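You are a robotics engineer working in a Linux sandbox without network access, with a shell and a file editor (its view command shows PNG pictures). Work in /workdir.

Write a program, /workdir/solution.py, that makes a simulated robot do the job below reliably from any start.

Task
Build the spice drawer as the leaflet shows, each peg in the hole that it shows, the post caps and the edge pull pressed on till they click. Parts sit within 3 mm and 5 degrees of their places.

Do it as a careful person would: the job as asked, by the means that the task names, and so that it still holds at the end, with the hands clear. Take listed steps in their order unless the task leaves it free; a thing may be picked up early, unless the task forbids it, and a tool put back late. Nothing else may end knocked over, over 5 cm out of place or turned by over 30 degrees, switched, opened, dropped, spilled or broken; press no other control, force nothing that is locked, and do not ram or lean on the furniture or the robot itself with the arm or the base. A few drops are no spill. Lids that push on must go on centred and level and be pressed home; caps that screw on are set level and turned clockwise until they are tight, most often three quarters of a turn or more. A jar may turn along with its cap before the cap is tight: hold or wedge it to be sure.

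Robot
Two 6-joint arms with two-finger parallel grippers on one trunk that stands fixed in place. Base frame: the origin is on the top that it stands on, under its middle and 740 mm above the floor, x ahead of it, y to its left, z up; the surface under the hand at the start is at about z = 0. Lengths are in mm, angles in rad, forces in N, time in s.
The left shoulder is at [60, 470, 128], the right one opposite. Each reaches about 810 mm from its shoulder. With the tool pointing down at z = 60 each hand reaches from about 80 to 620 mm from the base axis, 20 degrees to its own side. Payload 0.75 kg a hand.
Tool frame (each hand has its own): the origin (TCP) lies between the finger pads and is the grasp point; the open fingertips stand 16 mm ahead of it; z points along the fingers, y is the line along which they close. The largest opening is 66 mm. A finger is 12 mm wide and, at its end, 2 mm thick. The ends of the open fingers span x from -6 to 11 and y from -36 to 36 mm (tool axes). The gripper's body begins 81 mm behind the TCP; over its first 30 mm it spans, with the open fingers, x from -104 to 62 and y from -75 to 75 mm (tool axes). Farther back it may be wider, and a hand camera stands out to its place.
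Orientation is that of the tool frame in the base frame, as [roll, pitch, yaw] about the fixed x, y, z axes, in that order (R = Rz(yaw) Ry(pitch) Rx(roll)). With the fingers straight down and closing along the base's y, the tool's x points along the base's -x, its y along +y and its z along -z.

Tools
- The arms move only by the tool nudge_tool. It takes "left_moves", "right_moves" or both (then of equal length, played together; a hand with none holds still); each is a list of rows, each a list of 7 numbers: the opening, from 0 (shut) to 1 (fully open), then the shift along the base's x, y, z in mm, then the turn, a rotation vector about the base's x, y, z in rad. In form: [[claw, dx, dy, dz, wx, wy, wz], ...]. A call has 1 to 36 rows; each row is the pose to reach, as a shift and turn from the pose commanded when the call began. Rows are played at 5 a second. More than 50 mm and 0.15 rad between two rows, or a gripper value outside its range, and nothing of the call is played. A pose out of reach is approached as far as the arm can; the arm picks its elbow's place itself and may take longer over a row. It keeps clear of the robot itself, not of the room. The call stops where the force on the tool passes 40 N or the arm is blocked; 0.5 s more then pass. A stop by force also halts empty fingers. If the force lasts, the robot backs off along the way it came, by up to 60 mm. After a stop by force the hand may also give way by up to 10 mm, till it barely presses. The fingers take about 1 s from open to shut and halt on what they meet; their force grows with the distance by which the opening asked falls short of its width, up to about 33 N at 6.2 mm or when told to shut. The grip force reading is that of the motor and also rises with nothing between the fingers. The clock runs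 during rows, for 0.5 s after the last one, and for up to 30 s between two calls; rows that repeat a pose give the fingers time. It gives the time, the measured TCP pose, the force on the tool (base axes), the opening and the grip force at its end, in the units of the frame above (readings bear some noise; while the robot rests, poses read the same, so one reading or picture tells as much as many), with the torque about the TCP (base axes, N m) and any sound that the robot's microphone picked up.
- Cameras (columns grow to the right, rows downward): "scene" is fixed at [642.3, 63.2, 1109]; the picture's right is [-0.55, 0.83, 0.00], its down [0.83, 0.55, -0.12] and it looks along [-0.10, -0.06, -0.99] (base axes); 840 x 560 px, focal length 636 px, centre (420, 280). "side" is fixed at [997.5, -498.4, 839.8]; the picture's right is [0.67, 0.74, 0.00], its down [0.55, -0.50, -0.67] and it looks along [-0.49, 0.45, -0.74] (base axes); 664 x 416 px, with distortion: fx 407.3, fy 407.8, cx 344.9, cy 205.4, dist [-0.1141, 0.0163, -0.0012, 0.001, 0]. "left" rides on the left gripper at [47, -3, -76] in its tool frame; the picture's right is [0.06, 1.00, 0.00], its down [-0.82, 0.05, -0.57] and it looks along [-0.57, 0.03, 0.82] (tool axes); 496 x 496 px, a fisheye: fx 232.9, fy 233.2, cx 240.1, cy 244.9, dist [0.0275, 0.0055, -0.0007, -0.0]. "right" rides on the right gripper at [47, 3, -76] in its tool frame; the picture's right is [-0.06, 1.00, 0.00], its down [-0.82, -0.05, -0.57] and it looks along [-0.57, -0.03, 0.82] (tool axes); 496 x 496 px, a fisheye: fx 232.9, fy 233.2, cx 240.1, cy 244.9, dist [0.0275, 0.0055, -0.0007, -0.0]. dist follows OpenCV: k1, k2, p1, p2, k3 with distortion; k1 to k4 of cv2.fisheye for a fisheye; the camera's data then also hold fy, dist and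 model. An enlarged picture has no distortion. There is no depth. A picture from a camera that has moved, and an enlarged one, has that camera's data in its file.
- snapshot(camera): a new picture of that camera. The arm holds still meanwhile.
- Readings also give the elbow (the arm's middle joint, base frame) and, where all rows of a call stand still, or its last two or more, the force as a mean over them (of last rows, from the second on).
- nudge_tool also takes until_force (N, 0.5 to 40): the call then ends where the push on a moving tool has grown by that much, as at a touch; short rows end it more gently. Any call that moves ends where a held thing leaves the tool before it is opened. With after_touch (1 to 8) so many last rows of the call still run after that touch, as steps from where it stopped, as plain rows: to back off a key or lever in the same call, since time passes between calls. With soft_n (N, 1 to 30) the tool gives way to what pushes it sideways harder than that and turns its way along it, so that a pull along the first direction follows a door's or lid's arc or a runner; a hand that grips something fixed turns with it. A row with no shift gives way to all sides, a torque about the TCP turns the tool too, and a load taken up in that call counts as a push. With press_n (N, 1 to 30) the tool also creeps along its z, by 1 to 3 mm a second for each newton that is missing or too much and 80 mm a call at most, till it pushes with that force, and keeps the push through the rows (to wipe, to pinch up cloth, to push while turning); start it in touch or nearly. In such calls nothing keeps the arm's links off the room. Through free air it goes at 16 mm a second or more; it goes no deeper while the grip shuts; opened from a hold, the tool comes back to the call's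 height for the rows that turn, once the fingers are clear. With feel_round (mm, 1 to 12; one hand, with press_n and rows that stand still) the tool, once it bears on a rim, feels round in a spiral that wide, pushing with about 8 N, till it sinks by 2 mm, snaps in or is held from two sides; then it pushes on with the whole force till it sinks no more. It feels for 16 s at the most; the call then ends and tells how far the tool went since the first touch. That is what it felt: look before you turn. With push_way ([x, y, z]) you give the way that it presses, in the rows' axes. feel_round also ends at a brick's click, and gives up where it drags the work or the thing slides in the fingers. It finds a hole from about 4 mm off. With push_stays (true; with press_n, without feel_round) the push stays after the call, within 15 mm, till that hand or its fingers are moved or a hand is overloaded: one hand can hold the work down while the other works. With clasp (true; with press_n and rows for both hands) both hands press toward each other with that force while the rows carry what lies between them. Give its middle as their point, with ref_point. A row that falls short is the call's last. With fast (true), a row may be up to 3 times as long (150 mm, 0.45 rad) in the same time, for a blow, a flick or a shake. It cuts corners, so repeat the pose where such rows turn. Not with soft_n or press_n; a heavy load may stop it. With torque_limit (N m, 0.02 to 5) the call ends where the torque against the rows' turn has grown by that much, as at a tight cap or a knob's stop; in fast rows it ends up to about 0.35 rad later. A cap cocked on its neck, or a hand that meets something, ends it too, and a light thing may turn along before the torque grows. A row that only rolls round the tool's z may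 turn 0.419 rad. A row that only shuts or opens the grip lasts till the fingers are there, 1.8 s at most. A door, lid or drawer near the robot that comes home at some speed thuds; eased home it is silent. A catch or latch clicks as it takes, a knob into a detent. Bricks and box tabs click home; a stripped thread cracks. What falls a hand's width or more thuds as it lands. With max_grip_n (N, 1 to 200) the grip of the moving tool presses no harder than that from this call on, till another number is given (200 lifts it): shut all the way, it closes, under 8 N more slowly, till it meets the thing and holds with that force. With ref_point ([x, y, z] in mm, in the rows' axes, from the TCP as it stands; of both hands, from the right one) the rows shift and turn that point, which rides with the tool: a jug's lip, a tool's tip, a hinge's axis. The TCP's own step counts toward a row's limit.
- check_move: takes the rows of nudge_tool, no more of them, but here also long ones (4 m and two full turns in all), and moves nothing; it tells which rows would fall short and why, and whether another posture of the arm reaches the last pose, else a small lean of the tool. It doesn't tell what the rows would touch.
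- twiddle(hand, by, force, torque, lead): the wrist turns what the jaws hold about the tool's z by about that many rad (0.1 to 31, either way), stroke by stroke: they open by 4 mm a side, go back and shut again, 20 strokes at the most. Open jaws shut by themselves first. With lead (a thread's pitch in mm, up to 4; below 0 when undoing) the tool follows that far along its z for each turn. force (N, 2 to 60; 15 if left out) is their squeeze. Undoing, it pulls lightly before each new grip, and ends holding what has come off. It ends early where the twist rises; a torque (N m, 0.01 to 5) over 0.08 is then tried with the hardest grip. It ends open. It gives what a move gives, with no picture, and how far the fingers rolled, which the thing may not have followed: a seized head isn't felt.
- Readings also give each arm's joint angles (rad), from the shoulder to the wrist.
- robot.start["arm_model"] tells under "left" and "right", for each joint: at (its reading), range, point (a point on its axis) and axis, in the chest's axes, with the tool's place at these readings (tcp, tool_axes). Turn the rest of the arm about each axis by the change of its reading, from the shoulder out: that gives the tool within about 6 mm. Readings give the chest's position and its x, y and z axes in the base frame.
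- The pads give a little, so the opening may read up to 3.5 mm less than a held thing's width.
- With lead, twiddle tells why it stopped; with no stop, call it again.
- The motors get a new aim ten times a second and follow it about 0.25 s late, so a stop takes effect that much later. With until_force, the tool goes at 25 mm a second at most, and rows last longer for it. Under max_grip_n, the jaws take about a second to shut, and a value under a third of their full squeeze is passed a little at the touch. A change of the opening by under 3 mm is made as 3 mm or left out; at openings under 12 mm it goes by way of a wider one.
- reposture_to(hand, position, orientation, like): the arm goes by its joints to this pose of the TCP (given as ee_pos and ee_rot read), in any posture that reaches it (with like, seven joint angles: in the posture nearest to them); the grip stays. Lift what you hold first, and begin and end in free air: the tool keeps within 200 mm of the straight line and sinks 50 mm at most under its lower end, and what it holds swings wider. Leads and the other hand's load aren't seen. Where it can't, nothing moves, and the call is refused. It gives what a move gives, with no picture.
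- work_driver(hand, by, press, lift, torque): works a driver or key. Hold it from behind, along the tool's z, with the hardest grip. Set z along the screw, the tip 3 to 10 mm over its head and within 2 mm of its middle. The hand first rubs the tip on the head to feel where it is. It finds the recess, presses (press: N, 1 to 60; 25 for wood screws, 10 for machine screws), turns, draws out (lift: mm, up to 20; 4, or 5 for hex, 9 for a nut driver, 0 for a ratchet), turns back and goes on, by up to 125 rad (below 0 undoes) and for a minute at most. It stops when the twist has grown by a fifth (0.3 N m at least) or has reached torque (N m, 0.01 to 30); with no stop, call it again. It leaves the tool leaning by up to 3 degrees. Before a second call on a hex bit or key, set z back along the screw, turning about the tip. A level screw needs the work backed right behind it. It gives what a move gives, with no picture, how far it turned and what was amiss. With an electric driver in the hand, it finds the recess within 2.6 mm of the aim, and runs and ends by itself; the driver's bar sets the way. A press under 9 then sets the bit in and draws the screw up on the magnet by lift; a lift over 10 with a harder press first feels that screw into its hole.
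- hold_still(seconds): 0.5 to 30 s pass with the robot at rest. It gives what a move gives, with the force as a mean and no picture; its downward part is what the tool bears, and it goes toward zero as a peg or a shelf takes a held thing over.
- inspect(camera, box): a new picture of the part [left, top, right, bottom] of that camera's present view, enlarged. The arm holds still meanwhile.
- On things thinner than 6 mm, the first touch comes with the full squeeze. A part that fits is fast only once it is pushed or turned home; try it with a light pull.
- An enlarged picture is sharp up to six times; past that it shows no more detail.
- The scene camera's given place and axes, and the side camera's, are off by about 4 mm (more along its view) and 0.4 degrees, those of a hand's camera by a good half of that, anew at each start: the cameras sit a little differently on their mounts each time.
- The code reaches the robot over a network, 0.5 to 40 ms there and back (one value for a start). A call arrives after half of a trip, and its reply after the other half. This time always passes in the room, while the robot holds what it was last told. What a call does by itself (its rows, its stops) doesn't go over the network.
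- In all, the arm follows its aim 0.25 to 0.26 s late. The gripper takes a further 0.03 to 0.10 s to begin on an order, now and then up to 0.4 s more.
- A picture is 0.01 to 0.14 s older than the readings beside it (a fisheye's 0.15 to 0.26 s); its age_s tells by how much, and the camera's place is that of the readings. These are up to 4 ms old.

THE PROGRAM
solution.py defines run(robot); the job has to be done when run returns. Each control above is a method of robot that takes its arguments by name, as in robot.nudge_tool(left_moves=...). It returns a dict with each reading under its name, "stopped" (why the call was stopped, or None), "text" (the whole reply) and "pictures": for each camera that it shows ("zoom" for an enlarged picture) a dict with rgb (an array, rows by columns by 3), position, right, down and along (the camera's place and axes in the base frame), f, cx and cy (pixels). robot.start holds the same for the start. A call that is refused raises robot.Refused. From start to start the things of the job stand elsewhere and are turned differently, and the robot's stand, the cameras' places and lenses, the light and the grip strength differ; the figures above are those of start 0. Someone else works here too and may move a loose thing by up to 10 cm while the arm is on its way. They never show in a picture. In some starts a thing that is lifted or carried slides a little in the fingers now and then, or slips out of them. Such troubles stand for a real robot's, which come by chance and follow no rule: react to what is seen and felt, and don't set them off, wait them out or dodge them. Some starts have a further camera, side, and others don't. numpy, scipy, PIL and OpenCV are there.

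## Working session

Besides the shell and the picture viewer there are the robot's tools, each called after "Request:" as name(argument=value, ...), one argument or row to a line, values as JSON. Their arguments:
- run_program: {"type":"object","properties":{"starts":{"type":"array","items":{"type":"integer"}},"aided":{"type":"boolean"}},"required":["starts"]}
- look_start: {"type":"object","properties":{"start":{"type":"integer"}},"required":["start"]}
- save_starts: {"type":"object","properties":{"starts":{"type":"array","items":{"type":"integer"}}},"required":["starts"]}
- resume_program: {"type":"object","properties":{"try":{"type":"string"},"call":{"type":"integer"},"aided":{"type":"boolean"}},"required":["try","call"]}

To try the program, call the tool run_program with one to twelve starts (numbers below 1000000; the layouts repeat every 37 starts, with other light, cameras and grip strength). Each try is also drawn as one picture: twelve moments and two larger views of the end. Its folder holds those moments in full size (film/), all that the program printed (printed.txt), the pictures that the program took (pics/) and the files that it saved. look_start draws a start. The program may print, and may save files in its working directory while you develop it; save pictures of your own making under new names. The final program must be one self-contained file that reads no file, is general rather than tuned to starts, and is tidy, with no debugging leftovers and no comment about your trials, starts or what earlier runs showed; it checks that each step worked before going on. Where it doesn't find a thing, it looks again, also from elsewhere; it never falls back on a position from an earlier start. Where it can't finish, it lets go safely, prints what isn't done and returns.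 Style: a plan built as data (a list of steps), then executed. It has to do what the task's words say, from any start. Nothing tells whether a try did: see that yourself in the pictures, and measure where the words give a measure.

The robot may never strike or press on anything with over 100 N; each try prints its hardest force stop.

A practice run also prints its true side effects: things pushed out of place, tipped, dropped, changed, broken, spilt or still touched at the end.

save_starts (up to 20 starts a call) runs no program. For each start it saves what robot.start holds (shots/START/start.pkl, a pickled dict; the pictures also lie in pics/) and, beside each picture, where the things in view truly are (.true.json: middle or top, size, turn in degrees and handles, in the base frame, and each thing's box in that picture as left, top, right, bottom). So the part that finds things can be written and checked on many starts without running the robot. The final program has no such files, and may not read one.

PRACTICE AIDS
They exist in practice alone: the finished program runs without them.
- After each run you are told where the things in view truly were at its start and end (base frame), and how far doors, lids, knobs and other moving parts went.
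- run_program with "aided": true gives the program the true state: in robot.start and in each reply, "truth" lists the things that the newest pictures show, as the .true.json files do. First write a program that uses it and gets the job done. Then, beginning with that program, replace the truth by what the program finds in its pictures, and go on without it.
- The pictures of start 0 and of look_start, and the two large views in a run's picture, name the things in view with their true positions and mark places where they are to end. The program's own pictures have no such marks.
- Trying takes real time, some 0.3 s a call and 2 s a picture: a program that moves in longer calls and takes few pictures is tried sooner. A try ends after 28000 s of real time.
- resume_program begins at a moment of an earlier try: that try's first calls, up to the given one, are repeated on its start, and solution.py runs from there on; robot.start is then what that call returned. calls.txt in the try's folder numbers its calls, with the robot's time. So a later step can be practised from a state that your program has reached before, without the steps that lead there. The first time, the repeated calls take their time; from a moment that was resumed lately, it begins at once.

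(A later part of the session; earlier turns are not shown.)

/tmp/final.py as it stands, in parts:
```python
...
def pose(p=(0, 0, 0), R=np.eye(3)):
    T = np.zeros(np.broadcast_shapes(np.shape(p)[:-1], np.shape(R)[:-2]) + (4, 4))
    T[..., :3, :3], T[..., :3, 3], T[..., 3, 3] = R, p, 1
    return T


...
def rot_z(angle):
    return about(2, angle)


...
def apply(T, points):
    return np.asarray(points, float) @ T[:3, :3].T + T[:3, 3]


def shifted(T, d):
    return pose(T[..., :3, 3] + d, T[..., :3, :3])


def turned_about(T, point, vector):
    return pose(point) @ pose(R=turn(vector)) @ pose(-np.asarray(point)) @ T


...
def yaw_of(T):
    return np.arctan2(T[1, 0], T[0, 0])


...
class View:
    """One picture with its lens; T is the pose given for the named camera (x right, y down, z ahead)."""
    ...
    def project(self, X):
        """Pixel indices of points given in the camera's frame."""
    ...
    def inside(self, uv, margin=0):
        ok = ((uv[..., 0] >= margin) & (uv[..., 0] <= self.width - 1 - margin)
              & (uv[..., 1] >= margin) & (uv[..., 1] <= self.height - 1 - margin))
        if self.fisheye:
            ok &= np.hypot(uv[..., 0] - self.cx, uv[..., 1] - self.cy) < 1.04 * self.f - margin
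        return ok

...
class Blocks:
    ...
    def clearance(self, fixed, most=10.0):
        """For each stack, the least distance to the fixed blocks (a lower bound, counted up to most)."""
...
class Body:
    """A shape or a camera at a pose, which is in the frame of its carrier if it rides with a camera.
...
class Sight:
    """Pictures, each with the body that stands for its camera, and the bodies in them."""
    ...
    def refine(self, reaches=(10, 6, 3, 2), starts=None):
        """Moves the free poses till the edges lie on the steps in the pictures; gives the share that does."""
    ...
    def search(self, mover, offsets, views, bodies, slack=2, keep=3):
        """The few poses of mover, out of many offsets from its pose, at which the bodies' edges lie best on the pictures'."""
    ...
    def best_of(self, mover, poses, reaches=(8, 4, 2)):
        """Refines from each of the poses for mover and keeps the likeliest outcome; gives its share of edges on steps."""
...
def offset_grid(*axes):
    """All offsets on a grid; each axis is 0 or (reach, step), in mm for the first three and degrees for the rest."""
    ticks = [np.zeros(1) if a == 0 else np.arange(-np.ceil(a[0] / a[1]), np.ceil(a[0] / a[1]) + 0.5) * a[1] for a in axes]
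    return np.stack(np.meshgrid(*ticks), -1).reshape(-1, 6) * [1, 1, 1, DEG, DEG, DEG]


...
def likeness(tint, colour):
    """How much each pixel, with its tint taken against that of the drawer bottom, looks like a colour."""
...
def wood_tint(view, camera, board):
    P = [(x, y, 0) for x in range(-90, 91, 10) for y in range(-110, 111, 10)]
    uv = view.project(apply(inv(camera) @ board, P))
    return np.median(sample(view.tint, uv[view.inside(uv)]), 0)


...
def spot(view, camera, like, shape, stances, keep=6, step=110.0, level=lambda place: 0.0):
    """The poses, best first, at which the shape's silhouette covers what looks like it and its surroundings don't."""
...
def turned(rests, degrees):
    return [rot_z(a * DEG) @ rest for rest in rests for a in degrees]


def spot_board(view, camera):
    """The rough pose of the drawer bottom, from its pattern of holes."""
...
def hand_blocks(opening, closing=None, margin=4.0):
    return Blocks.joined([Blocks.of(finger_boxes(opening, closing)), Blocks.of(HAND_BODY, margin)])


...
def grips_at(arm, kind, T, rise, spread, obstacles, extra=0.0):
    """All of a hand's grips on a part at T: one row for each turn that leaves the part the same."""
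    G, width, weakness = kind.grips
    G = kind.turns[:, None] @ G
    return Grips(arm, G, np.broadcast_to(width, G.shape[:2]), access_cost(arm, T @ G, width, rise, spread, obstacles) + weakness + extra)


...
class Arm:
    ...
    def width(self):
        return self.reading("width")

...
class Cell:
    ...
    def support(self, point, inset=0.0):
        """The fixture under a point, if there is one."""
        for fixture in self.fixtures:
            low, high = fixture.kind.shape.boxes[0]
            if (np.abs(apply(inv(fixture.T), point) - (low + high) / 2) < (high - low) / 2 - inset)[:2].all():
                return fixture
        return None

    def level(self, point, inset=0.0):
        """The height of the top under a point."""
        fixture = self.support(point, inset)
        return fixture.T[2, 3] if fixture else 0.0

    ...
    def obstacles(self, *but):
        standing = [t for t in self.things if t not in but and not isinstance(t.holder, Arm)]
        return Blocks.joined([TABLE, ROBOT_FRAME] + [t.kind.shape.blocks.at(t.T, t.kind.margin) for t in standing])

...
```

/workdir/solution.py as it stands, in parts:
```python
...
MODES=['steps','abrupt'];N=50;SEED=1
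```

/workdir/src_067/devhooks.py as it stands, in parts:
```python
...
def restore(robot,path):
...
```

Request:
resume_program(
  try="068_start1035",
  call=424,
  aided=true,
)

```text
start 1035: the program ran to its end; ended at 845 s after 122 calls; force stops 0; side effects: none; picture: runs/072_start1035/film.png
truly, at the start (base frame, mm): drawer bottom middle [496.0, -40.0, 11.0], turned 92.0 degrees; corner post middle [403.0, 191.0, 52.0], turned 91.0 degrees; corner post middle [402.0, 245.0, 52.0], turned 91.0 degrees; corner post middle [401.0, 299.0, 52.0], turned 91.0 degrees; corner post middle [400.0, 353.0, 52.0], turned 91.0 degrees; jar peg middle [413.0, 433.0, 34.0], turned -109.0 degrees; jar peg middle [472.0, 245.0, 41.0], turned 91.0 degrees; jar peg middle [471.0, 299.0, 41.0], turned 91.0 degrees; jar peg middle [664.0, 98.0, 34.0], turned 159.0 degrees; short divider middle [625.0, -410.0, 36.0], turned 90.0 degrees; short divider middle [625.0, -260.0, 36.0], turned 90.0 degrees; long divider middle [572.0, -335.0, 36.0], turned 90.0 degrees; plain side panel middle [525.0, -335.0, 44.0], turned 90.0 degrees; ribbed side panel middle [478.0, -335.0, 44.0], turned 90.0 degrees; back panel middle [428.0, -335.0, 44.0], turned 90.0 degrees; oak front panel middle [291.0, -389.0, 40.0], turned -127.0 degrees
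truly, at the end (base frame, mm): drawer bottom middle [473.0, -53.0, 11.0], turned 75.0 degrees; corner post middle [403.0, 191.0, 52.0], turned 91.0 degrees; corner post middle [402.0, 245.0, 52.0], turned 91.0 degrees; corner post middle [401.0, 299.0, 52.0], turned 91.0 degrees; corner post middle [400.0, 353.0, 52.0], turned 91.0 degrees; jar peg middle [519.0, 36.0, 44.0], turned 2.0 degrees; jar peg middle [425.0, 26.0, 44.0], turned -90.0 degrees; jar peg middle [459.0, -18.0, 44.0], turned 179.0 degrees; jar peg middle [557.0, -37.0, 31.0], turned 47.0 degrees; short divider middle [625.0, -410.0, 36.0], turned 90.0 degrees; short divider middle [625.0, -260.0, 36.0], turned 90.0 degrees; long divider middle [572.0, -335.0, 36.0], turned 90.0 degrees; plain side panel middle [525.0, -335.0, 44.0], turned 90.0 degrees; ribbed side panel middle [478.0, -335.0, 44.0], turned 90.0 degrees; back panel middle [429.0, -335.0, 44.0], turned 90.0 degrees; oak front panel middle [291.0, -389.0, 40.0], turned -127.0 degrees
[[473.0, -53.0, 11.0, 75.0, 0.0], [519.0, 36.0, 44.0, -2.0, 0.0], [425.0, 26.0, 44.0, -90.0, 0.0], [459.0, -18.0, 44.0, 179.0, 0.0], [544.0, -41.0, 44.0, 151.0, 0.0]]
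steps tilt/jolt 1/0 2/0 2/0 1/0 3/0 2/0 1/4 1/0 2/0 1/0 0/0 1/0 0/0 1/0 4/0 0/0 1/2 1/0 1/0 2/0 1/0 0/0 2/1 EJECTED [[473.0, -54.0, 11.0, 75.0, 0.0], [519.0, 36.0, 44.0, 2.0, 0.0], [425.0, 26.0, 44.0, -90.0, 0.0], [459.0, -18.0, 44.0, 179.0, 0.0], [545.0, -42.0, 49.0, 147.0, 2.0]]
```

```bash
cd /workdir && cat > exp_rel.py <<'EOF'
import numpy as np
from scipy.spatial.transform import Rotation as Ro
def tr(r):
    return np.array([t['centre']+[t['yaw'],t['tilt']] for t in r['truth'] if 'peg' in t['name'] or 'bottom' in t['name']])
def run(robot):
    cur=np.zeros(6)
    def go(w,to,rows=2,**k):
        nonlocal cur
        d=np.r_[to[:3]-cur[:3],(Ro.from_rotvec(to[3:])*Ro.from_rotvec(cur[3:]).inv()).as_rotvec()]; cur=to.copy()
        r=robot.nudge_tool(left_moves=[[w/66,*d.tolist()]]*rows,**k)
        if r['stopped']: print('STOP',r['stopped'])
        return r
    robot.snapshot(camera='scene')
    for n in (15,6,2): go(0,cur,max_grip_n=n)
    for w in (20,24,44): r=go(w,cur)
    for mode,strain in MODES:
        rng=np.random.default_rng(SEED); out=[]
        for k in range(N):
            go(44,np.zeros(6),max_grip_n=200); c=tr(go(0,np.zeros(6)))
            a=tr(go(0,strain*np.r_[rng.uniform(-5,5,2),rng.uniform(-3,0),rng.uniform(-.02,.02,3)],4))
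            if mode in('steps','soft'):
                if mode=='soft':
                    for n in (6,2): go(0,cur,max_grip_n=n)
                go(20.5,cur)
            b=tr(go(44,cur))
            jolt=np.abs(a-b)[:4].max() if a.shape==b.shape else -1
            spin=abs((a[-1,3]-b[-1,3]+180)%360-180)
            out.append('%d'%a[-1,4]+('z%d'%a[-1,2] if a[-1,2]!=44 else '')+('j%d'%jolt if jolt else '')+('s%d'%spin if spin>2 else '')+('t%d'%b[-1,4] if b[-1,4] else '')+('Z%d'%b[-1,2] if b[-1,2]!=44 else ''))
            if a.shape!=b.shape or b[1:,4].max()>20:
                print(mode,strain,' '.join(out),'EJECTED',c[-1],a[-1]); return
        print(mode,strain,' '.join(out))
EOF
(cat exp_rel.py; echo "MODES=[('soft',1),('abrupt',0.2),('abrupt',1)];N=60;SEED=2") > solution.py
```

```text
(no output)
```

Request:
resume_program(
  try="068_start1035",
  call=424,
  aided=true,
)

```text
start 1035: the program ran to its end; ended at 818 s after 105 calls; force stops 0; side effects: none; picture: runs/073_start1035/film.png
truly, at the start (base frame, mm): drawer bottom middle [496.0, -40.0, 11.0], turned 92.0 degrees; corner post middle [403.0, 191.0, 52.0], turned 91.0 degrees; corner post middle [402.0, 245.0, 52.0], turned 91.0 degrees; corner post middle [401.0, 299.0, 52.0], turned 91.0 degrees; corner post middle [400.0, 353.0, 52.0], turned 91.0 degrees; jar peg middle [413.0, 433.0, 34.0], turned -109.0 degrees; jar peg middle [472.0, 245.0, 41.0], turned 91.0 degrees; jar peg middle [471.0, 299.0, 41.0], turned 91.0 degrees; jar peg middle [664.0, 98.0, 34.0], turned 159.0 degrees; short divider middle [625.0, -410.0, 36.0], turned 90.0 degrees; short divider middle [625.0, -260.0, 36.0], turned 90.0 degrees; long divider middle [572.0, -335.0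, 36.0], turned 90.0 degrees; plain side panel middle [525.0, -335.0, 44.0], turned 90.0 degrees; ribbed side panel middle [478.0, -335.0, 44.0], turned 90.0 degrees; back panel middle [428.0, -335.0, 44.0], turned 90.0 degrees; oak front panel middle [291.0, -389.0, 40.0], turned -127.0 degrees
truly, at the end (base frame, mm): drawer bottom middle [472.0, -53.0, 11.0], turned 75.0 degrees; corner post middle [403.0, 191.0, 52.0], turned 91.0 degrees; corner post middle [402.0, 245.0, 52.0], turned 91.0 degrees; corner post middle [401.0, 299.0, 52.0], turned 91.0 degrees; corner post middle [400.0, 353.0, 52.0], turned 91.0 degrees; jar peg middle [519.0, 36.0, 44.0], turned -4.0 degrees; jar peg middle [425.0, 26.0, 44.0], turned -90.0 degrees; jar peg middle [459.0, -18.0, 44.0], turned 179.0 degrees; jar peg middle [496.0, 12.0, 31.0], turned 75.0 degrees; short divider middle [625.0, -410.0, 36.0], turned 90.0 degrees; short divider middle [625.0, -260.0, 36.0], turned 90.0 degrees; long divider middle [572.0, -335.0, 36.0], turned 90.0 degrees; plain side panel middle [525.0, -335.0, 44.0], turned 90.0 degrees; ribbed side panel middle [478.0, -335.0, 44.0], turned 90.0 degrees; back panel middle [429.0, -335.0, 44.0], turned 90.0 degrees; oak front panel middle [291.0, -389.0, 40.0], turned -127.0 degrees
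soft 1 1 1 1 1z45j2s4 1 0 1 1 0 0 4 1 2 1z46s71t90Z31 EJECTED [544. -41.  44. 146.   0.] [544. -40.  46. 146.   1.]
```

```bash
cd /workdir && sed -i 's/            if mode in(.steps.,.soft.):/            if mode=="press": a=tr(go(0,cur+[0,0,-DOWN,0,0,0],4))\n&/; s/    for n in (15,6,2): go(0,cur,max_grip_n=n)\n    for w/XX/' exp_rel.py && ./py - <<'EOF'
s=open('exp_rel.py').read()
s=s.replace("""    for n in (15,6,2): go(0,cur,max_grip_n=n)
    for w in (20,24,44): r=go(w,cur)
""","""    r=go(0,cur+[0,0,-DOWN,0,0,0],4); print(r['left_ee_pos'],r['left_wrist_force'],tr(r)[-1]); r=go(44,cur); print(r['left_ee_pos'],r['left_wrist_force'],tr(r)[-1])
""")
open('exp_rel.py','w').write(s)
EOF
(cat exp_rel.py; echo "MODES=[('press',1)];N=100;SEED=2;DOWN=7") > solution.py
```

```text
(no output)
```

Request:
resume_program(
  try="068_start1035",
  call=424,
  aided=true,
)

```text
start 1035: the program ran to its end; ended at 859 s after 118 calls; force stops 0; side effects: dr peg3 is still touched; picture: runs/074_start1035/film.png
truly, at the start (base frame, mm): drawer bottom middle [496.0, -40.0, 11.0], turned 92.0 degrees; corner post middle [403.0, 191.0, 52.0], turned 91.0 degrees; corner post middle [402.0, 245.0, 52.0], turned 91.0 degrees; corner post middle [401.0, 299.0, 52.0], turned 91.0 degrees; corner post middle [400.0, 353.0, 52.0], turned 91.0 degrees; jar peg middle [413.0, 433.0, 34.0], turned -109.0 degrees; jar peg middle [472.0, 245.0, 41.0], turned 91.0 degrees; jar peg middle [471.0, 299.0, 41.0], turned 91.0 degrees; jar peg middle [664.0, 98.0, 34.0], turned 159.0 degrees; short divider middle [625.0, -410.0, 36.0], turned 90.0 degrees; short divider middle [625.0, -260.0, 36.0], turned 90.0 degrees; long divider middle [572.0, -335.0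, 36.0], turned 90.0 degrees; plain side panel middle [525.0, -335.0, 44.0], turned 90.0 degrees; ribbed side panel middle [478.0, -335.0, 44.0], turned 90.0 degrees; back panel middle [428.0, -335.0, 44.0], turned 90.0 degrees; oak front panel middle [291.0, -389.0, 40.0], turned -127.0 degrees
truly, at the end (base frame, mm): drawer bottom middle [487.0, -61.0, 11.0], turned 71.0 degrees; corner post middle [403.0, 191.0, 52.0], turned 91.0 degrees; corner post middle [402.0, 245.0, 52.0], turned 91.0 degrees; corner post middle [401.0, 299.0, 52.0], turned 91.0 degrees; corner post middle [400.0, 353.0, 52.0], turned 91.0 degrees; jar peg middle [538.0, 24.0, 44.0], turned 15.0 degrees; jar peg middle [453.0, 57.0, 31.0], turned 167.0 degrees; jar peg middle [485.0, -24.0, 44.0], turned -148.0 degrees; jar peg middle [562.0, -53.0, 44.0], turned 170.0 degrees; short divider middle [624.0, -417.0, 36.0], turned 89.0 degrees; short divider middle [627.0, -267.0, 36.0], turned 89.0 degrees; long divider middle [573.0, -341.0, 36.0], turned 89.0 degrees; plain side panel middle [525.0, -340.0, 44.0], turned 89.0 degrees; ribbed side panel middle [478.0, -339.0, 44.0], turned 89.0 degrees; back panel middle [427.0, -339.0, 44.0], turned 89.0 degrees; oak front panel middle [291.0, -390.0, 40.0], turned -128.0 degrees
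[537.9, -45.7, 68.2] [1.8, -2.0, 6.9] [544. -41.  44. 151.   0.]
[537.9, -45.8, 68.3] [-0.3, 0.2, -1.4] [544. -41.  44. 151.   0.]
STOP stopped in row 3 (left hand): the held thing left the tool; the commanded pose is now the measured one
press 1 4 2 1 1 2 1 1 2 1z49j2s16 2 4 2 3 0 1 4 5z45 2z47 0j2 3 1 4j29s23 3j325t6 EJECTED [552. -49.  44. 180.   4.] [560. -55.  44. 172.   3.]
```

```bash
cd /workdir && (cat exp_rel.py; echo "MODES=[('abrupt',0.15)];N=120;SEED=3;DOWN=3") > solution.py
```

```text
(no output)
```

Request:
resume_program(
  try="068_start1035",
  call=424,
  aided=true,
)

```text
start 1035: the program ran to its end; ended at 1014 s after 255 calls; force stops 0; side effects: none; picture: runs/075_start1035/film.png
truly, at the start (base frame, mm): drawer bottom middle [496.0, -40.0, 11.0], turned 92.0 degrees; corner post middle [403.0, 191.0, 52.0], turned 91.0 degrees; corner post middle [402.0, 245.0, 52.0], turned 91.0 degrees; corner post middle [401.0, 299.0, 52.0], turned 91.0 degrees; corner post middle [400.0, 353.0, 52.0], turned 91.0 degrees; jar peg middle [413.0, 433.0, 34.0], turned -109.0 degrees; jar peg middle [472.0, 245.0, 41.0], turned 91.0 degrees; jar peg middle [471.0, 299.0, 41.0], turned 91.0 degrees; jar peg middle [664.0, 98.0, 34.0], turned 159.0 degrees; short divider middle [625.0, -410.0, 36.0], turned 90.0 degrees; short divider middle [625.0, -260.0, 36.0], turned 90.0 degrees; long divider middle [572.0, -335.0, 36.0], turned 90.0 degrees; plain side panel middle [525.0, -335.0, 44.0], turned 90.0 degrees; ribbed side panel middle [478.0, -335.0, 44.0], turned 90.0 degrees; back panel middle [428.0, -335.0, 44.0], turned 90.0 degrees; oak front panel middle [291.0, -389.0, 40.0], turned -127.0 degrees
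truly, at the end (base frame, mm): drawer bottom middle [473.0, -53.0, 11.0], turned 75.0 degrees; corner post middle [403.0, 191.0, 52.0], turned 91.0 degrees; corner post middle [402.0, 245.0, 52.0], turned 91.0 degrees; corner post middle [401.0, 299.0, 52.0], turned 91.0 degrees; corner post middle [400.0, 353.0, 52.0], turned 91.0 degrees; jar peg middle [520.0, 36.0, 44.0], turned -2.0 degrees; jar peg middle [426.0, 26.0, 44.0], turned -90.0 degrees; jar peg middle [404.0, -19.0, 31.0], turned 84.0 degrees; jar peg middle [545.0, -41.0, 44.0], turned 109.0 degrees; short divider middle [625.0, -410.0, 36.0], turned 90.0 degrees; short divider middle [625.0, -260.0, 36.0], turned 90.0 degrees; long divider middle [572.0, -335.0, 36.0], turned 90.0 degrees; plain side panel middle [525.0, -335.0, 44.0], turned 90.0 degrees; ribbed side panel middle [478.0, -335.0, 44.0], turned 90.0 degrees; back panel middle [429.0, -335.0, 44.0], turned 90.0 degrees; oak front panel middle [291.0, -389.0, 40.0], turned -127.0 degrees
[537.5, -44.9, 68.4] [1.7, -1.9, 4.4] [544. -41.  44. 151.   1.]
[537.5, -44.9, 68.5] [-0.4, 0.3, -1.5] [544. -41.  44. 151.   0.]
abrupt 0.15 0 0 0 1 1 0 0 0 1 1 0 0 0 0 0 0 1 0 0 0 0 0 0 0 0 0 0 0 0 0 0 0 0 0 0 0 0 0 0 0 0 0 0 0 0 0 0 0 0 0 0 0 1 1 0 0 0 0 1 0z46 0 0 0z47j95s39 EJECTED [544. -41.  44. 148.   0.] [544. -41.  47. 148.   0.]
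```

```bash
cd /workdir && cp final_068.py solution.py && grep -n "def restore" -A32 src/devhooks.py; ls runs/067_start1013 | head -20; ls runs/067_start1013/*.pkl | head -30 | xargs -n1 basename | tr '\n' ' '; grep -n "def lay_aside" -A22 src/carry.py; cat exp/run.py
```

```text
57:def restore(robot,path):
58-    d=pickle.load(open(path,'rb')); cell=Cell.__new__(Cell); L=cell.link=Link.__new__(Link); L.robot=robot; L.clicks=0; L.now=dict(robot.start if robot else d['now']); L.lenses={}
59-    for k,v in d['lenses'].items(): L.lenses[k]=View.__new__(View); L.lenses[k].__dict__.update(v)
60-    cell.arms=[Arm(L,h) for h in SIDE]; arms=dict(zip(SIDE,cell.arms)); cell.arms[0].other,cell.arms[1].other=cell.arms[::-1]; cell.scene,cell.wood,cell.random=d['scene'],d['wood'],np.random.default_rng(0); CALLS[0]=d['calls']
61-    cell.things=[Thing(KINDS[k],T) for k,T,_,_ in d['things']]
62-    def ref(h): return None if h is None else arms[h] if isinstance(h,str) else cell.things[h]
63-    for t,(_,_,h,f) in zip(cell.things,d['things']): t.holder,t.fitted=ref(h),f
64-    for t,s in zip(cell.things,d.get('strayed',[])): t.strayed=s
65-    for h,a in arms.items(): a.grasp=SAME; a.__dict__.update(d['arms'][h]); a.load=ref(a.load)
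66-    cell.board=ref(d['board']); cell.home=d.get('home',cell.board.T); cell.last_views=[]
67-    if not isinstance(cell.wood,dict): cell.wood={'scene':cell.wood}
68-    return cell,d.get('extra',d)
69-MISSES=[]
70-def tripped(cell):
71-    SHOT[0]+=1
72-    try: cv2.imwrite('%s/%03d.jpg'%(PICDIR,SHOT[0]),cell.link.close_up('scene',cell.scene,around((450,0,0),260)).rgb[...,::-1]); log('  #%d at the trouble'%SHOT[0])
73-    except Exception as e: log(e)
74-def missed(arm,miss):
75-    d=(jacobian(arm.meant)@miss)[:3]; MISSES.append((arm.hand,arm.load.kind.name if arm.load else '',arm.meant,miss,arm.trim,d))
76-    if norm(d)>3.5: log('   miss',arm.hand[0],d,(miss*1e3).round())
77-def truly(t,W):
78-    same=[x for x in TRUTH if t.kind.name in x['name']]
79-    if not same: return ''
80-    m=apply(W,t.kind.shape.middle); x=min(same,key=lambda x:norm(x['centre']-m))
81-    return ' err%s'%(m-x['centre'])
calls.txt
cp_00.pkl
cp_01.pkl
cp_02.pkl
cp_03.pkl
cp_04.pkl
cp_05.pkl
cp_06.pkl
cp_07.pkl
cp_08.pkl
cp_09.pkl
cp_10.pkl
cp_11.pkl
cp_12.pkl
cp_13.pkl
cp_14.pkl
cp_15.pkl
cp_16.pkl
cp_17.pkl
cp_18.pkl
cp_00.pkl cp_01.pkl cp_02.pkl cp_03.pkl cp_04.pkl cp_05.pkl cp_06.pkl cp_07.pkl cp_08.pkl cp_09.pkl cp_10.pkl cp_11.pkl cp_12.pkl cp_13.pkl cp_14.pkl cp_15.pkl cp_16.pkl cp_17.pkl cp_18.pkl cp_19.pkl cp_20.pkl cp_21.pkl cp_22.pkl cp_23.pkl cp_99.pkl misses.pkl 210:def lay_aside(cell, part):
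211-    """Picks up a part by any grip that there is room for, and lays it where and how it is easier to take; says whether it could.
212-    If need be the fingers come askew to a small part, and swivel it as they close."""
213-    kind, ways = part.kind, []
214-    for angle in (0,) if kind.long else (0, 12, -12, 24, -24, 36, -36):
215-        T = turned_about(part.T, apply(part.T, kind.shape.middle), UP * angle * DEG)
216-        for arm in cell.arms:
217-            grips = grips_at(arm, kind, T, LIFT, PICK_SPREAD, cell.obstacles(part))
218-            grips = grips[np.isfinite(grips.cost)]
219-            if angle and len(grips.G):
220-                grips = grips[hand_blocks(grips.width.min() + PICK_SPREAD).at(T @ grips.G).clearance(kind.shape.blocks.at(part.T)) > 2]
221-            grips = grips.sample(16)
222-            ways += [(grips.cost[i] + resting_place(cell, arm, part, grips.G[i], grips.width[i])[1], grips[i]) for i in range(len(grips.G))]
223-        log('  lay aside', kind.name, angle, len(ways), min([way[0] for way in ways], default=np.inf))  #dev
224-        if ways:
225-            grip = min(ways, key=lambda way: way[0])[1]
226-            pick_up(cell, part, grip, inv(part.T) @ T)
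227-            set_down(cell, grip.arm)
228-            cell.park()
229-            return True
230-    return False
231-
232-

def run(robot):
    try:
        if RESUME: cell,extra=restore(robot,RESUME); holes,first=extra['holes'],extra['next']
        else:
            cell=Cell(robot); holes=take_stock(cell); first=0; checkpoint(cell,'00',holes=holes,next=0)
            log('holes',holes); log('things',*[(t.kind.name,apply(t.T,t.kind.shape.middle)) for t in cell.things if t.kind in (PEG_KIND,FRONT_KIND)])
        steps=plan(holes)
        for step in steps[:first]:
            if isinstance(step,Step): step.part=min([t for t in cell.things if t.kind is step.kind and t.fitted],key=lambda t:gap(t.local,step.place)[0])
            else: step.done=True
        def first_undone(): return next((i for i,s in enumerate(steps) if not s.done),99)
        for _ in range(30):
            i=first_undone()
            if i>=LAST: break
            log('STEP',i,steps[i])
            insist(cell,advance,steps)
            checkpoint(cell,'%02d'%first_undone(),holes=holes,next=first_undone())
        print('reached',first_undone())
    except Exception: log(traceback.format_exc()); print(traceback.format_exc()[-300:])
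    pickle.dump(MISSES,open('misses.pkl','wb'))
```

```bash
cd /workdir && cat > mc1.py <<'EOF'
from rp import *
import time
def grippable(cell,part,*but,angles=(0,24,-24,36,-36,12,-12)):
    kind=part.kind
    for angle in angles:
        T=turned_about(part.T,apply(part.T,kind.shape.middle),UP*angle*DEG)
        for arm in cell.arms:
            g=grips_at(arm,kind,T,LIFT,PICK_SPREAD,cell.obstacles(part,*but)); g=g[np.isfinite(g.cost)]
            if angle and len(g.G): g=g[hand_blocks(g.width.min()+PICK_SPREAD).at(T@g.G).clearance(kind.shape.blocks.at(part.T))>2]
            if len(g.G): return angle
    return None
rng=np.random.default_rng(int(sys.argv[1])); t0=time.time()
while time.time()-t0<240:
    run=rng.integers(1013,1025); cell,d=restore(None,'runs/067_start%d/cp_06.pkl'%run)
    pegs=[t for t in cell.things if t.kind is PEG_KIND]; part=pegs[rng.integers(4)]; hole=part.local[:3,3].copy(); part.fitted=False
    while True:
        p=hole+np.r_[rng.normal(0,60,2),0]; T=cell.board.T@pose(p)@rot_z(rng.uniform(0,6.28))@LYING@pose(-PEG.middle)
        m=apply(T,PEG.middle); T=shifted(T,UP*(cell.level(m)+8.9-m[2]))
        if PEG.blocks.at(shifted(T,UP*1)).clearance(cell.obstacles(part))>0: break
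    part.put(T,cell.support(m)); others=[t for t in pegs if t is not part]
    a=grippable(cell,part); b=c=''
    if a is None:
        b=grippable(cell,part,*others)
        if b is not None: c=[grippable(cell,part,o) for o in others]
    print(run,m.round(),int(np.degrees(np.arctan2(T[1,2],T[0,2]))%180),'board' if part.holder is cell.board else 'off',a,b,c,flush=True)
EOF
(./py mc1.py 1 > /tmp/mc1.txt &  ./py mc1.py 2 > /tmp/mc2.txt; wait); cat /tmp/mc1.txt /tmp/mc2.txt | wc -l; cat /tmp/mc1.txt /tmp/mc2.txt | grep -c None;  cat /tmp/mc1.txt /tmp/mc2.txt | grep None | head -50
```

```text
58
11
1013 [566.  60.  22.] 64 board None 0 [None, None, 0]
1024 [481. -15.  22.] 154 board None 0 [None, None, 0]
1022 [450.  71.  22.] 174 board None 0 [None, None, 0]
1018 [349.   8.  22.] 80 off None None 
1024 [528.  22.  22.] 50 board None 0 [None, None, 0]
1018 [551.  93.  22.] 173 off None None 
1017 [445. 114.  22.] 166 off None None 
1019 [606. -61.  22.] 41 board None 0 [None, None, 0]
1019 [491.  13.  22.] 54 board None 0 [None, None, 12]
1019 [672. -30.  22.] 172 off None None 
1020 [442.  97.  22.] 2 off None None 
```

```bash
cd /workdir && cat > lf2.py <<'EOF'
from rp import *
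import time
def load(p,cam='scene'):
    d=json.load(open(p[:-4]+'.json')); d['rgb']=cv2.imread(p)[...,::-1]; return View(cam,d)
runs={}
for r in sorted(glob.glob('runs/0[4-6]*_start*')):
    if os.path.exists(r+'/pics/007_scene.png') and os.path.exists(r+'/pics/009_scene.png') and os.path.exists(r+'/pics/008_zoom.png'): runs[r.split('start')[1]]=r
print(len(runs))
for s,r in list(runs.items())[int(sys.argv[1])::2]:
    P=r+'/pics/'; v=load(P+'007_scene.png'); z=load(P+'008_zoom.png')
    board=Body(BOTTOM,spot_board(v,v.T),(20,20,.01,.01,.01,5)); Sight({v:Body(None,v.T)},[board]).refine((5,3))
    scene=Body(None,v.T,(4,4,8,.4,.4,.4)); Sight({z:scene},[board]).refine((12,6,3,2))
    wood=wood_tint(z,scene.T,board.T); v=load(P+'009_scene.png'); like=likeness(v.tint-wood,'grey'); t0=time.time()
    rough=spot(v,scene.T,like,LEAFLET,turned([LEAFLET_LEAN],range(-15,16,3)),2)
    b=Body(LEAFLET,rough[0][1],pivot=inv(LEAFLET_LEAN))
    poses=Sight({v:Body(None,scene.T)},[b]).search(b,offset_grid((45,2.5),(130,2.5),0,0,0,(18,1)),[v],[b],keep=2)
    zs=[load(p) for p in (P+'010_zoom.png',P+'011_zoom.png') if os.path.exists(p)]
    def fit(T):
        z=max(zs,key=lambda z:z.inside(z.project(apply(inv(scene.T)@T,LEAFLET.points))).mean())
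        body=Body(LEAFLET,T,(15,15,3,1,2,3),pivot=inv(LEAFLET_LEAN)); S=Sight({z:Body(None,scene.T)},[body])
        S.best_of(body,S.search(body,offset_grid((9,1),(9,1),0,0,0,(3,1)),[z],[body],slack=3)+[body.T]); return body
    f=lambda b:'%.2f(%.0f,%.0f,%.0f)'%(b.score,*b.T[:2,3],yaw_of(b.T)/DEG)
    old=[fit(T) for _,T in rough]; new=[fit(T) for T in poses]
    o=max(old,key=lambda b:b.score); n=max(new,key=lambda b:b.score)
    print(s,'old',*map(f,old),'new',*map(f,new),'DIFF' if gap(o.T,n.T)[0]>4 else '','%.0fs'%(time.time()-t0),flush=True)
EOF
(timeout 560 ./py lf2.py 0 > /tmp/l0.txt & timeout 560 ./py lf2.py 1 > /tmp/l1.txt; wait); cat /tmp/l0.txt /tmp/l1.txt | cut -c1-130
```

```text
79
77 old 0.82(289,68,-6) 0.55(290,116,-5) new 0.82(289,68,-6) 0.82(289,68,-6)  3s
80 old 0.79(298,-16,5) 0.29(272,-5,13) new 0.79(298,-16,5) 0.66(295,-15,6)  3s
82 old 0.98(303,-56,-2) 0.67(305,-60,-7) new 0.79(305,-56,-2) 0.88(298,-57,-2) DIFF 2s
84 old 0.84(276,-10,2) 0.72(274,-10,1) new 0.84(276,-10,2) 0.83(276,-10,2)  4s
86 old 0.85(302,6,-3) 0.27(312,-17,-13) new 0.87(299,6,-2) 0.85(303,6,-2)  3s
88 old 0.85(297,-29,-3) 0.57(297,11,-3) new 0.85(297,-29,-3) 0.86(297,-29,-3)  3s
100 old 0.74(279,-51,-8) 0.70(273,-52,-7) new 0.72(275,-51,-7) 0.69(279,-43,-8) DIFF 2s
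91 old 0.67(290,4,4) 0.76(287,5,5) new 0.83(293,5,6) 0.83(293,5,6) DIFF 3s
93 old 0.98(288,-106,1) 0.94(292,-106,0) new 0.98(288,-106,1) 0.90(276,-104,0)  2s
95 old 0.85(240,-86,1) 0.69(245,-85,-2) new 0.87(250,-84,0) 0.83(244,-84,-0) DIFF 3s
97 old 0.98(285,4,7) 0.80(288,5,8) new 0.98(285,4,7) 0.98(285,4,7)  2s
99 old 0.90(288,-104,0) 0.56(285,-102,5) new 0.83(283,-106,1) 0.85(284,-105,1) DIFF 2s
127 old 0.91(304,-67,2) 0.64(305,-64,6) new 0.91(304,-67,2) 0.82(298,-67,2)  2s
129 old 0.84(293,-42,-3) 0.26(309,-26,8) new 0.91(305,-44,-1) 0.91(305,-44,-1) DIFF 3s
131 old 0.60(293,-63,2) 0.46(295,-3,2) new 0.74(300,-69,2) 0.69(295,-69,2) DIFF 3s
133 old 0.65(274,-48,-5) 0.55(277,2,-5) new 0.79(280,-41,-4) 0.73(275,-41,-4) DIFF 3s
135 old 0.98(303,-71,5) 0.61(314,-65,12) new 0.98(303,-71,5) 0.98(303,-71,5)  2s
137 old 0.74(283,-53,-8) 0.55(293,-9,-8) new 0.74(283,-53,-8) 0.74(283,-53,-8)  3s
140 old 0.82(304,5,-2) 0.30(289,0,-6) new 0.82(304,5,-2) 0.79(297,5,-2)  3s
142 old 0.75(308,-71,-3) 0.98(308,-73,-5) new 0.92(308,-73,-5) 0.98(308,-73,-5)  2s
144 old 0.82(272,-1,0) 0.58(270,52,2) new 0.88(279,-2,2) 0.86(276,-3,3) DIFF 3s
146 old 0.74(290,78,-3) 0.65(287,78,-5) new 0.74(290,78,-3) 0.74(290,78,-3)  3s
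148 old 0.83(305,-50,-2) 0.53(299,-13,-3) new 0.83(305,-50,-2) 0.76(299,-50,-2)  3s
150 old 0.92(294,24,2) 0.61(294,29,8) new 0.83(289,24,2) 0.77(291,25,4) DIFF 4s
152 old 0.84(313,20,2) 0.56(308,61,2) new 0.81(300,23,2) 0.81(300,23,2) DIFF 3s
154 old 0.87(296,-20,4) 0.29(306,-43,-6) new 0.78(296,-21,3) 0.81(291,-21,4) DIFF 3s
156 old 0.81(295,-59,-2) 0.46(295,2,-2) new 0.81(295,-59,-2) 0.75(285,-64,-3)  3s
158 old 0.91(286,-20,2) 0.69(278,-21,-1) new 0.91(286,-20,2) 0.82(279,-19,1)  4s
161 old 0.97(297,-24,-1) 0.61(311,-30,-9) new 0.83(299,-25,-2) 0.97(297,-24,-1)  2s
1015 old 0.75(300,-76,3) 0.48(303,-34,2) new 0.75(301,-76,3) 0.75(300,-76,3)  2s
1017 old 0.78(290,-39,-1) 0.30(282,-50,-11) new 0.77(289,-39,-1) 0.77(290,-38,-1)  3s
1019 old 0.98(294,-76,2) 0.71(301,-72,8) new 0.98(294,-76,2) 0.91(297,-76,2)  3s
1021 old 0.99(286,-35,-5) 0.68(297,-30,3) new 0.99(286,-35,-5) 0.98(286,-35,-5)  3s
1023 old 0.84(299,-72,4) 0.56(292,-11,4) new 0.84(299,-72,4) 0.77(289,-65,5)  3s
1025 old 0.81(277,-53,-8) 0.52(263,-58,-13) new 0.81(277,-53,-8) 0.74(264,-56,-9)  3s
1027 old 0.86(296,-35,3) 0.53(291,16,3) new 0.86(296,-35,3) 0.86(296,-35,3)  4s
1029 old 0.71(288,-96,2) 0.44(286,-87,6) new 0.71(284,-96,3) 0.66(285,-96,3)  2s
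1031 old 0.64(302,-2,-10) 0.97(297,3,-5) new 0.97(297,3,-5) 0.85(299,2,-5)  3s
1034 old 0.87(287,74,-3) 0.52(288,130,-3) new 0.83(280,76,-4) 0.84(287,74,-3)  3s
1036 old 0.84(304,-46,-2) 0.37(313,-31,2) new 0.91(310,-46,-2) 0.83(299,-45,-5) DIFF 3s
79
78 old 0.71(303,18,2) 0.24(287,30,10) new 0.79(310,19,2) 0.74(303,19,2) DIFF 3s
81 old 0.88(306,-53,-3) 0.52(302,1,-4) new 0.83(300,-53,-3) 0.78(306,-53,-2) DIFF 3s
83 old 0.85(282,-63,6) 0.58(285,-20,6) new 0.88(292,-61,6) 0.78(284,-63,7) DIFF 4s
85 old 0.78(282,-38,9) 0.51(289,-33,13) new 0.96(280,-39,7) 0.96(280,-39,7)  3s
87 old 0.78(294,-27,-2) 0.54(298,15,-1) new 0.82(300,-28,-1) 0.82(300,-28,-1) DIFF 3s
89 old 0.97(259,-91,0) 0.58(270,-94,-5) new 0.97(259,-91,0) 0.96(259,-91,0)  3s
90 old 0.73(296,-70,1) 0.35(282,-83,-6) new 0.80(290,-63,3) 0.82(291,-71,3) DIFF 3s
92 old 0.86(306,-43,-2) 0.59(305,20,-2) new 0.86(306,-43,-2) 0.77(298,-42,-3)  3s
94 old 0.87(300,-70,2) 0.61(296,-16,2) new 0.87(300,-70,2) 0.87(300,-70,2)  2s
96 old 0.80(270,-55,-4) 0.53(270,-17,-4) new 0.80(270,-55,-4) 0.68(263,-54,-4)  3s
98 old 0.91(310,-63,4) 0.42(370,-72,5) new 0.97(307,-63,4) 0.97(307,-63,4)  2s
126 old 0.83(266,-97,2) 0.44(278,-91,5) new 0.97(265,-98,0) 0.97(264,-98,0)  2s
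128 old 0.85(296,-2,6) 0.59(289,-4,2) new 0.71(292,-2,5) 0.72(290,-4,8) DIFF 3s
130 old 0.83(295,-103,1) 0.49(292,-62,-0) new 0.81(288,-104,1) 0.61(291,-104,3) DIFF 2s
132 old 0.81(245,-90,0) 0.62(245,-89,-2) new 0.84(249,-88,0) 0.69(243,-82,2) DIFF 3s
134 old 0.59(284,-5,7) 0.57(276,47,8) new 0.70(282,-3,7) 0.70(282,-4,7)  3s
136 old 0.83(286,-110,-1) 0.71(286,-108,1) new 0.97(284,-109,0) 0.82(287,-109,0)  3s
139 old 0.98(292,-27,3) 0.74(296,-26,4) new 0.98(292,-27,3) 0.98(292,-27,3)  3s
141 old 0.80(310,-98,2) 0.32(285,-107,-4) new 0.80(310,-98,2) 0.80(310,-98,2)  4s
143 old 0.93(292,22,-6) 0.93(292,22,-6) new 0.93(292,22,-6) 0.93(276,20,-6)  3s
145 old 0.86(283,-57,-5) 0.59(283,-12,-4) new 0.86(283,-57,-5) 0.87(283,-57,-4)  4s
147 old 0.73(299,-58,-6) 0.48(307,-11,-6) new 0.73(300,-50,-6) 0.72(300,-50,-6) DIFF 4s
149 old 0.96(338,12,-5) 0.66(343,83,-5) new 0.96(338,12,-5) 0.73(336,13,-4)  4s
151 old 0.88(286,59,-5) 0.48(274,57,-11) new 0.88(286,59,-5) 0.88(286,59,-5)  3s
153 old 0.92(313,5,5) 0.71(315,3,2) new 0.97(310,5,5) 0.97(310,5,5) DIFF 2s
155 old 0.74(308,-44,-4) 0.29(291,-53,-10) new 0.77(303,-47,-4) 0.74(308,-44,-4) DIFF 4s
157 old 0.85(292,-62,5) 0.57(265,-70,1) new 0.85(292,-62,5) 0.86(292,-62,5)  3s
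159 old 0.89(281,-41,7) 0.72(285,-38,10) new 0.98(278,-41,7) 0.98(278,-41,7) DIFF 3s
1014 old 0.89(254,-86,-1) 0.74(247,-86,-2) new 0.89(254,-86,-1) 0.74(248,-80,2)  4s
1016 old 0.33(296,10,12) 0.87(280,1,6) new 0.79(286,-1,6) 0.87(286,-1,6) DIFF 3s
1018 old 0.78(291,-109,1) 0.46(289,-70,0) new 0.78(291,-109,1) 0.61(293,-109,3)  2s
1020 old 0.78(251,-88,1) 0.50(244,-22,0) new 0.78(251,-88,1) 0.70(246,-87,0)  4s
1022 old 0.70(279,5,7) 0.40(269,-8,1) new 0.79(284,4,8) 0.75(281,5,7) DIFF 3s
1024 old 0.80(287,-81,-1) 0.55(281,-33,-0) new 0.80(287,-81,-1) 0.80(287,-81,-1)  3s
1026 old 0.68(305,122,4) 0.30(299,39,-1) new 0.92(310,51,4) 0.92(310,51,4) DIFF 4s
1028 old 0.82(309,15,-3) 0.39(280,14,-6) new 0.85(309,15,-3) 0.80(303,16,-3)  4s
1030 old 0.85(307,-72,-4) 0.66(309,-68,-1) new 0.77(309,-71,-3) 0.77(308,-70,-3)  4s
1033 old 0.82(282,-63,-4) 0.49(282,-13,-4) new 0.76(274,-62,-4) 0.72(275,-63,-3) DIFF 3s
1035 old 0.84(308,-56,-6) 0.56(300,-56,-10) new 0.84(308,-56,-6) 0.84(308,-56,-6)  3s
```

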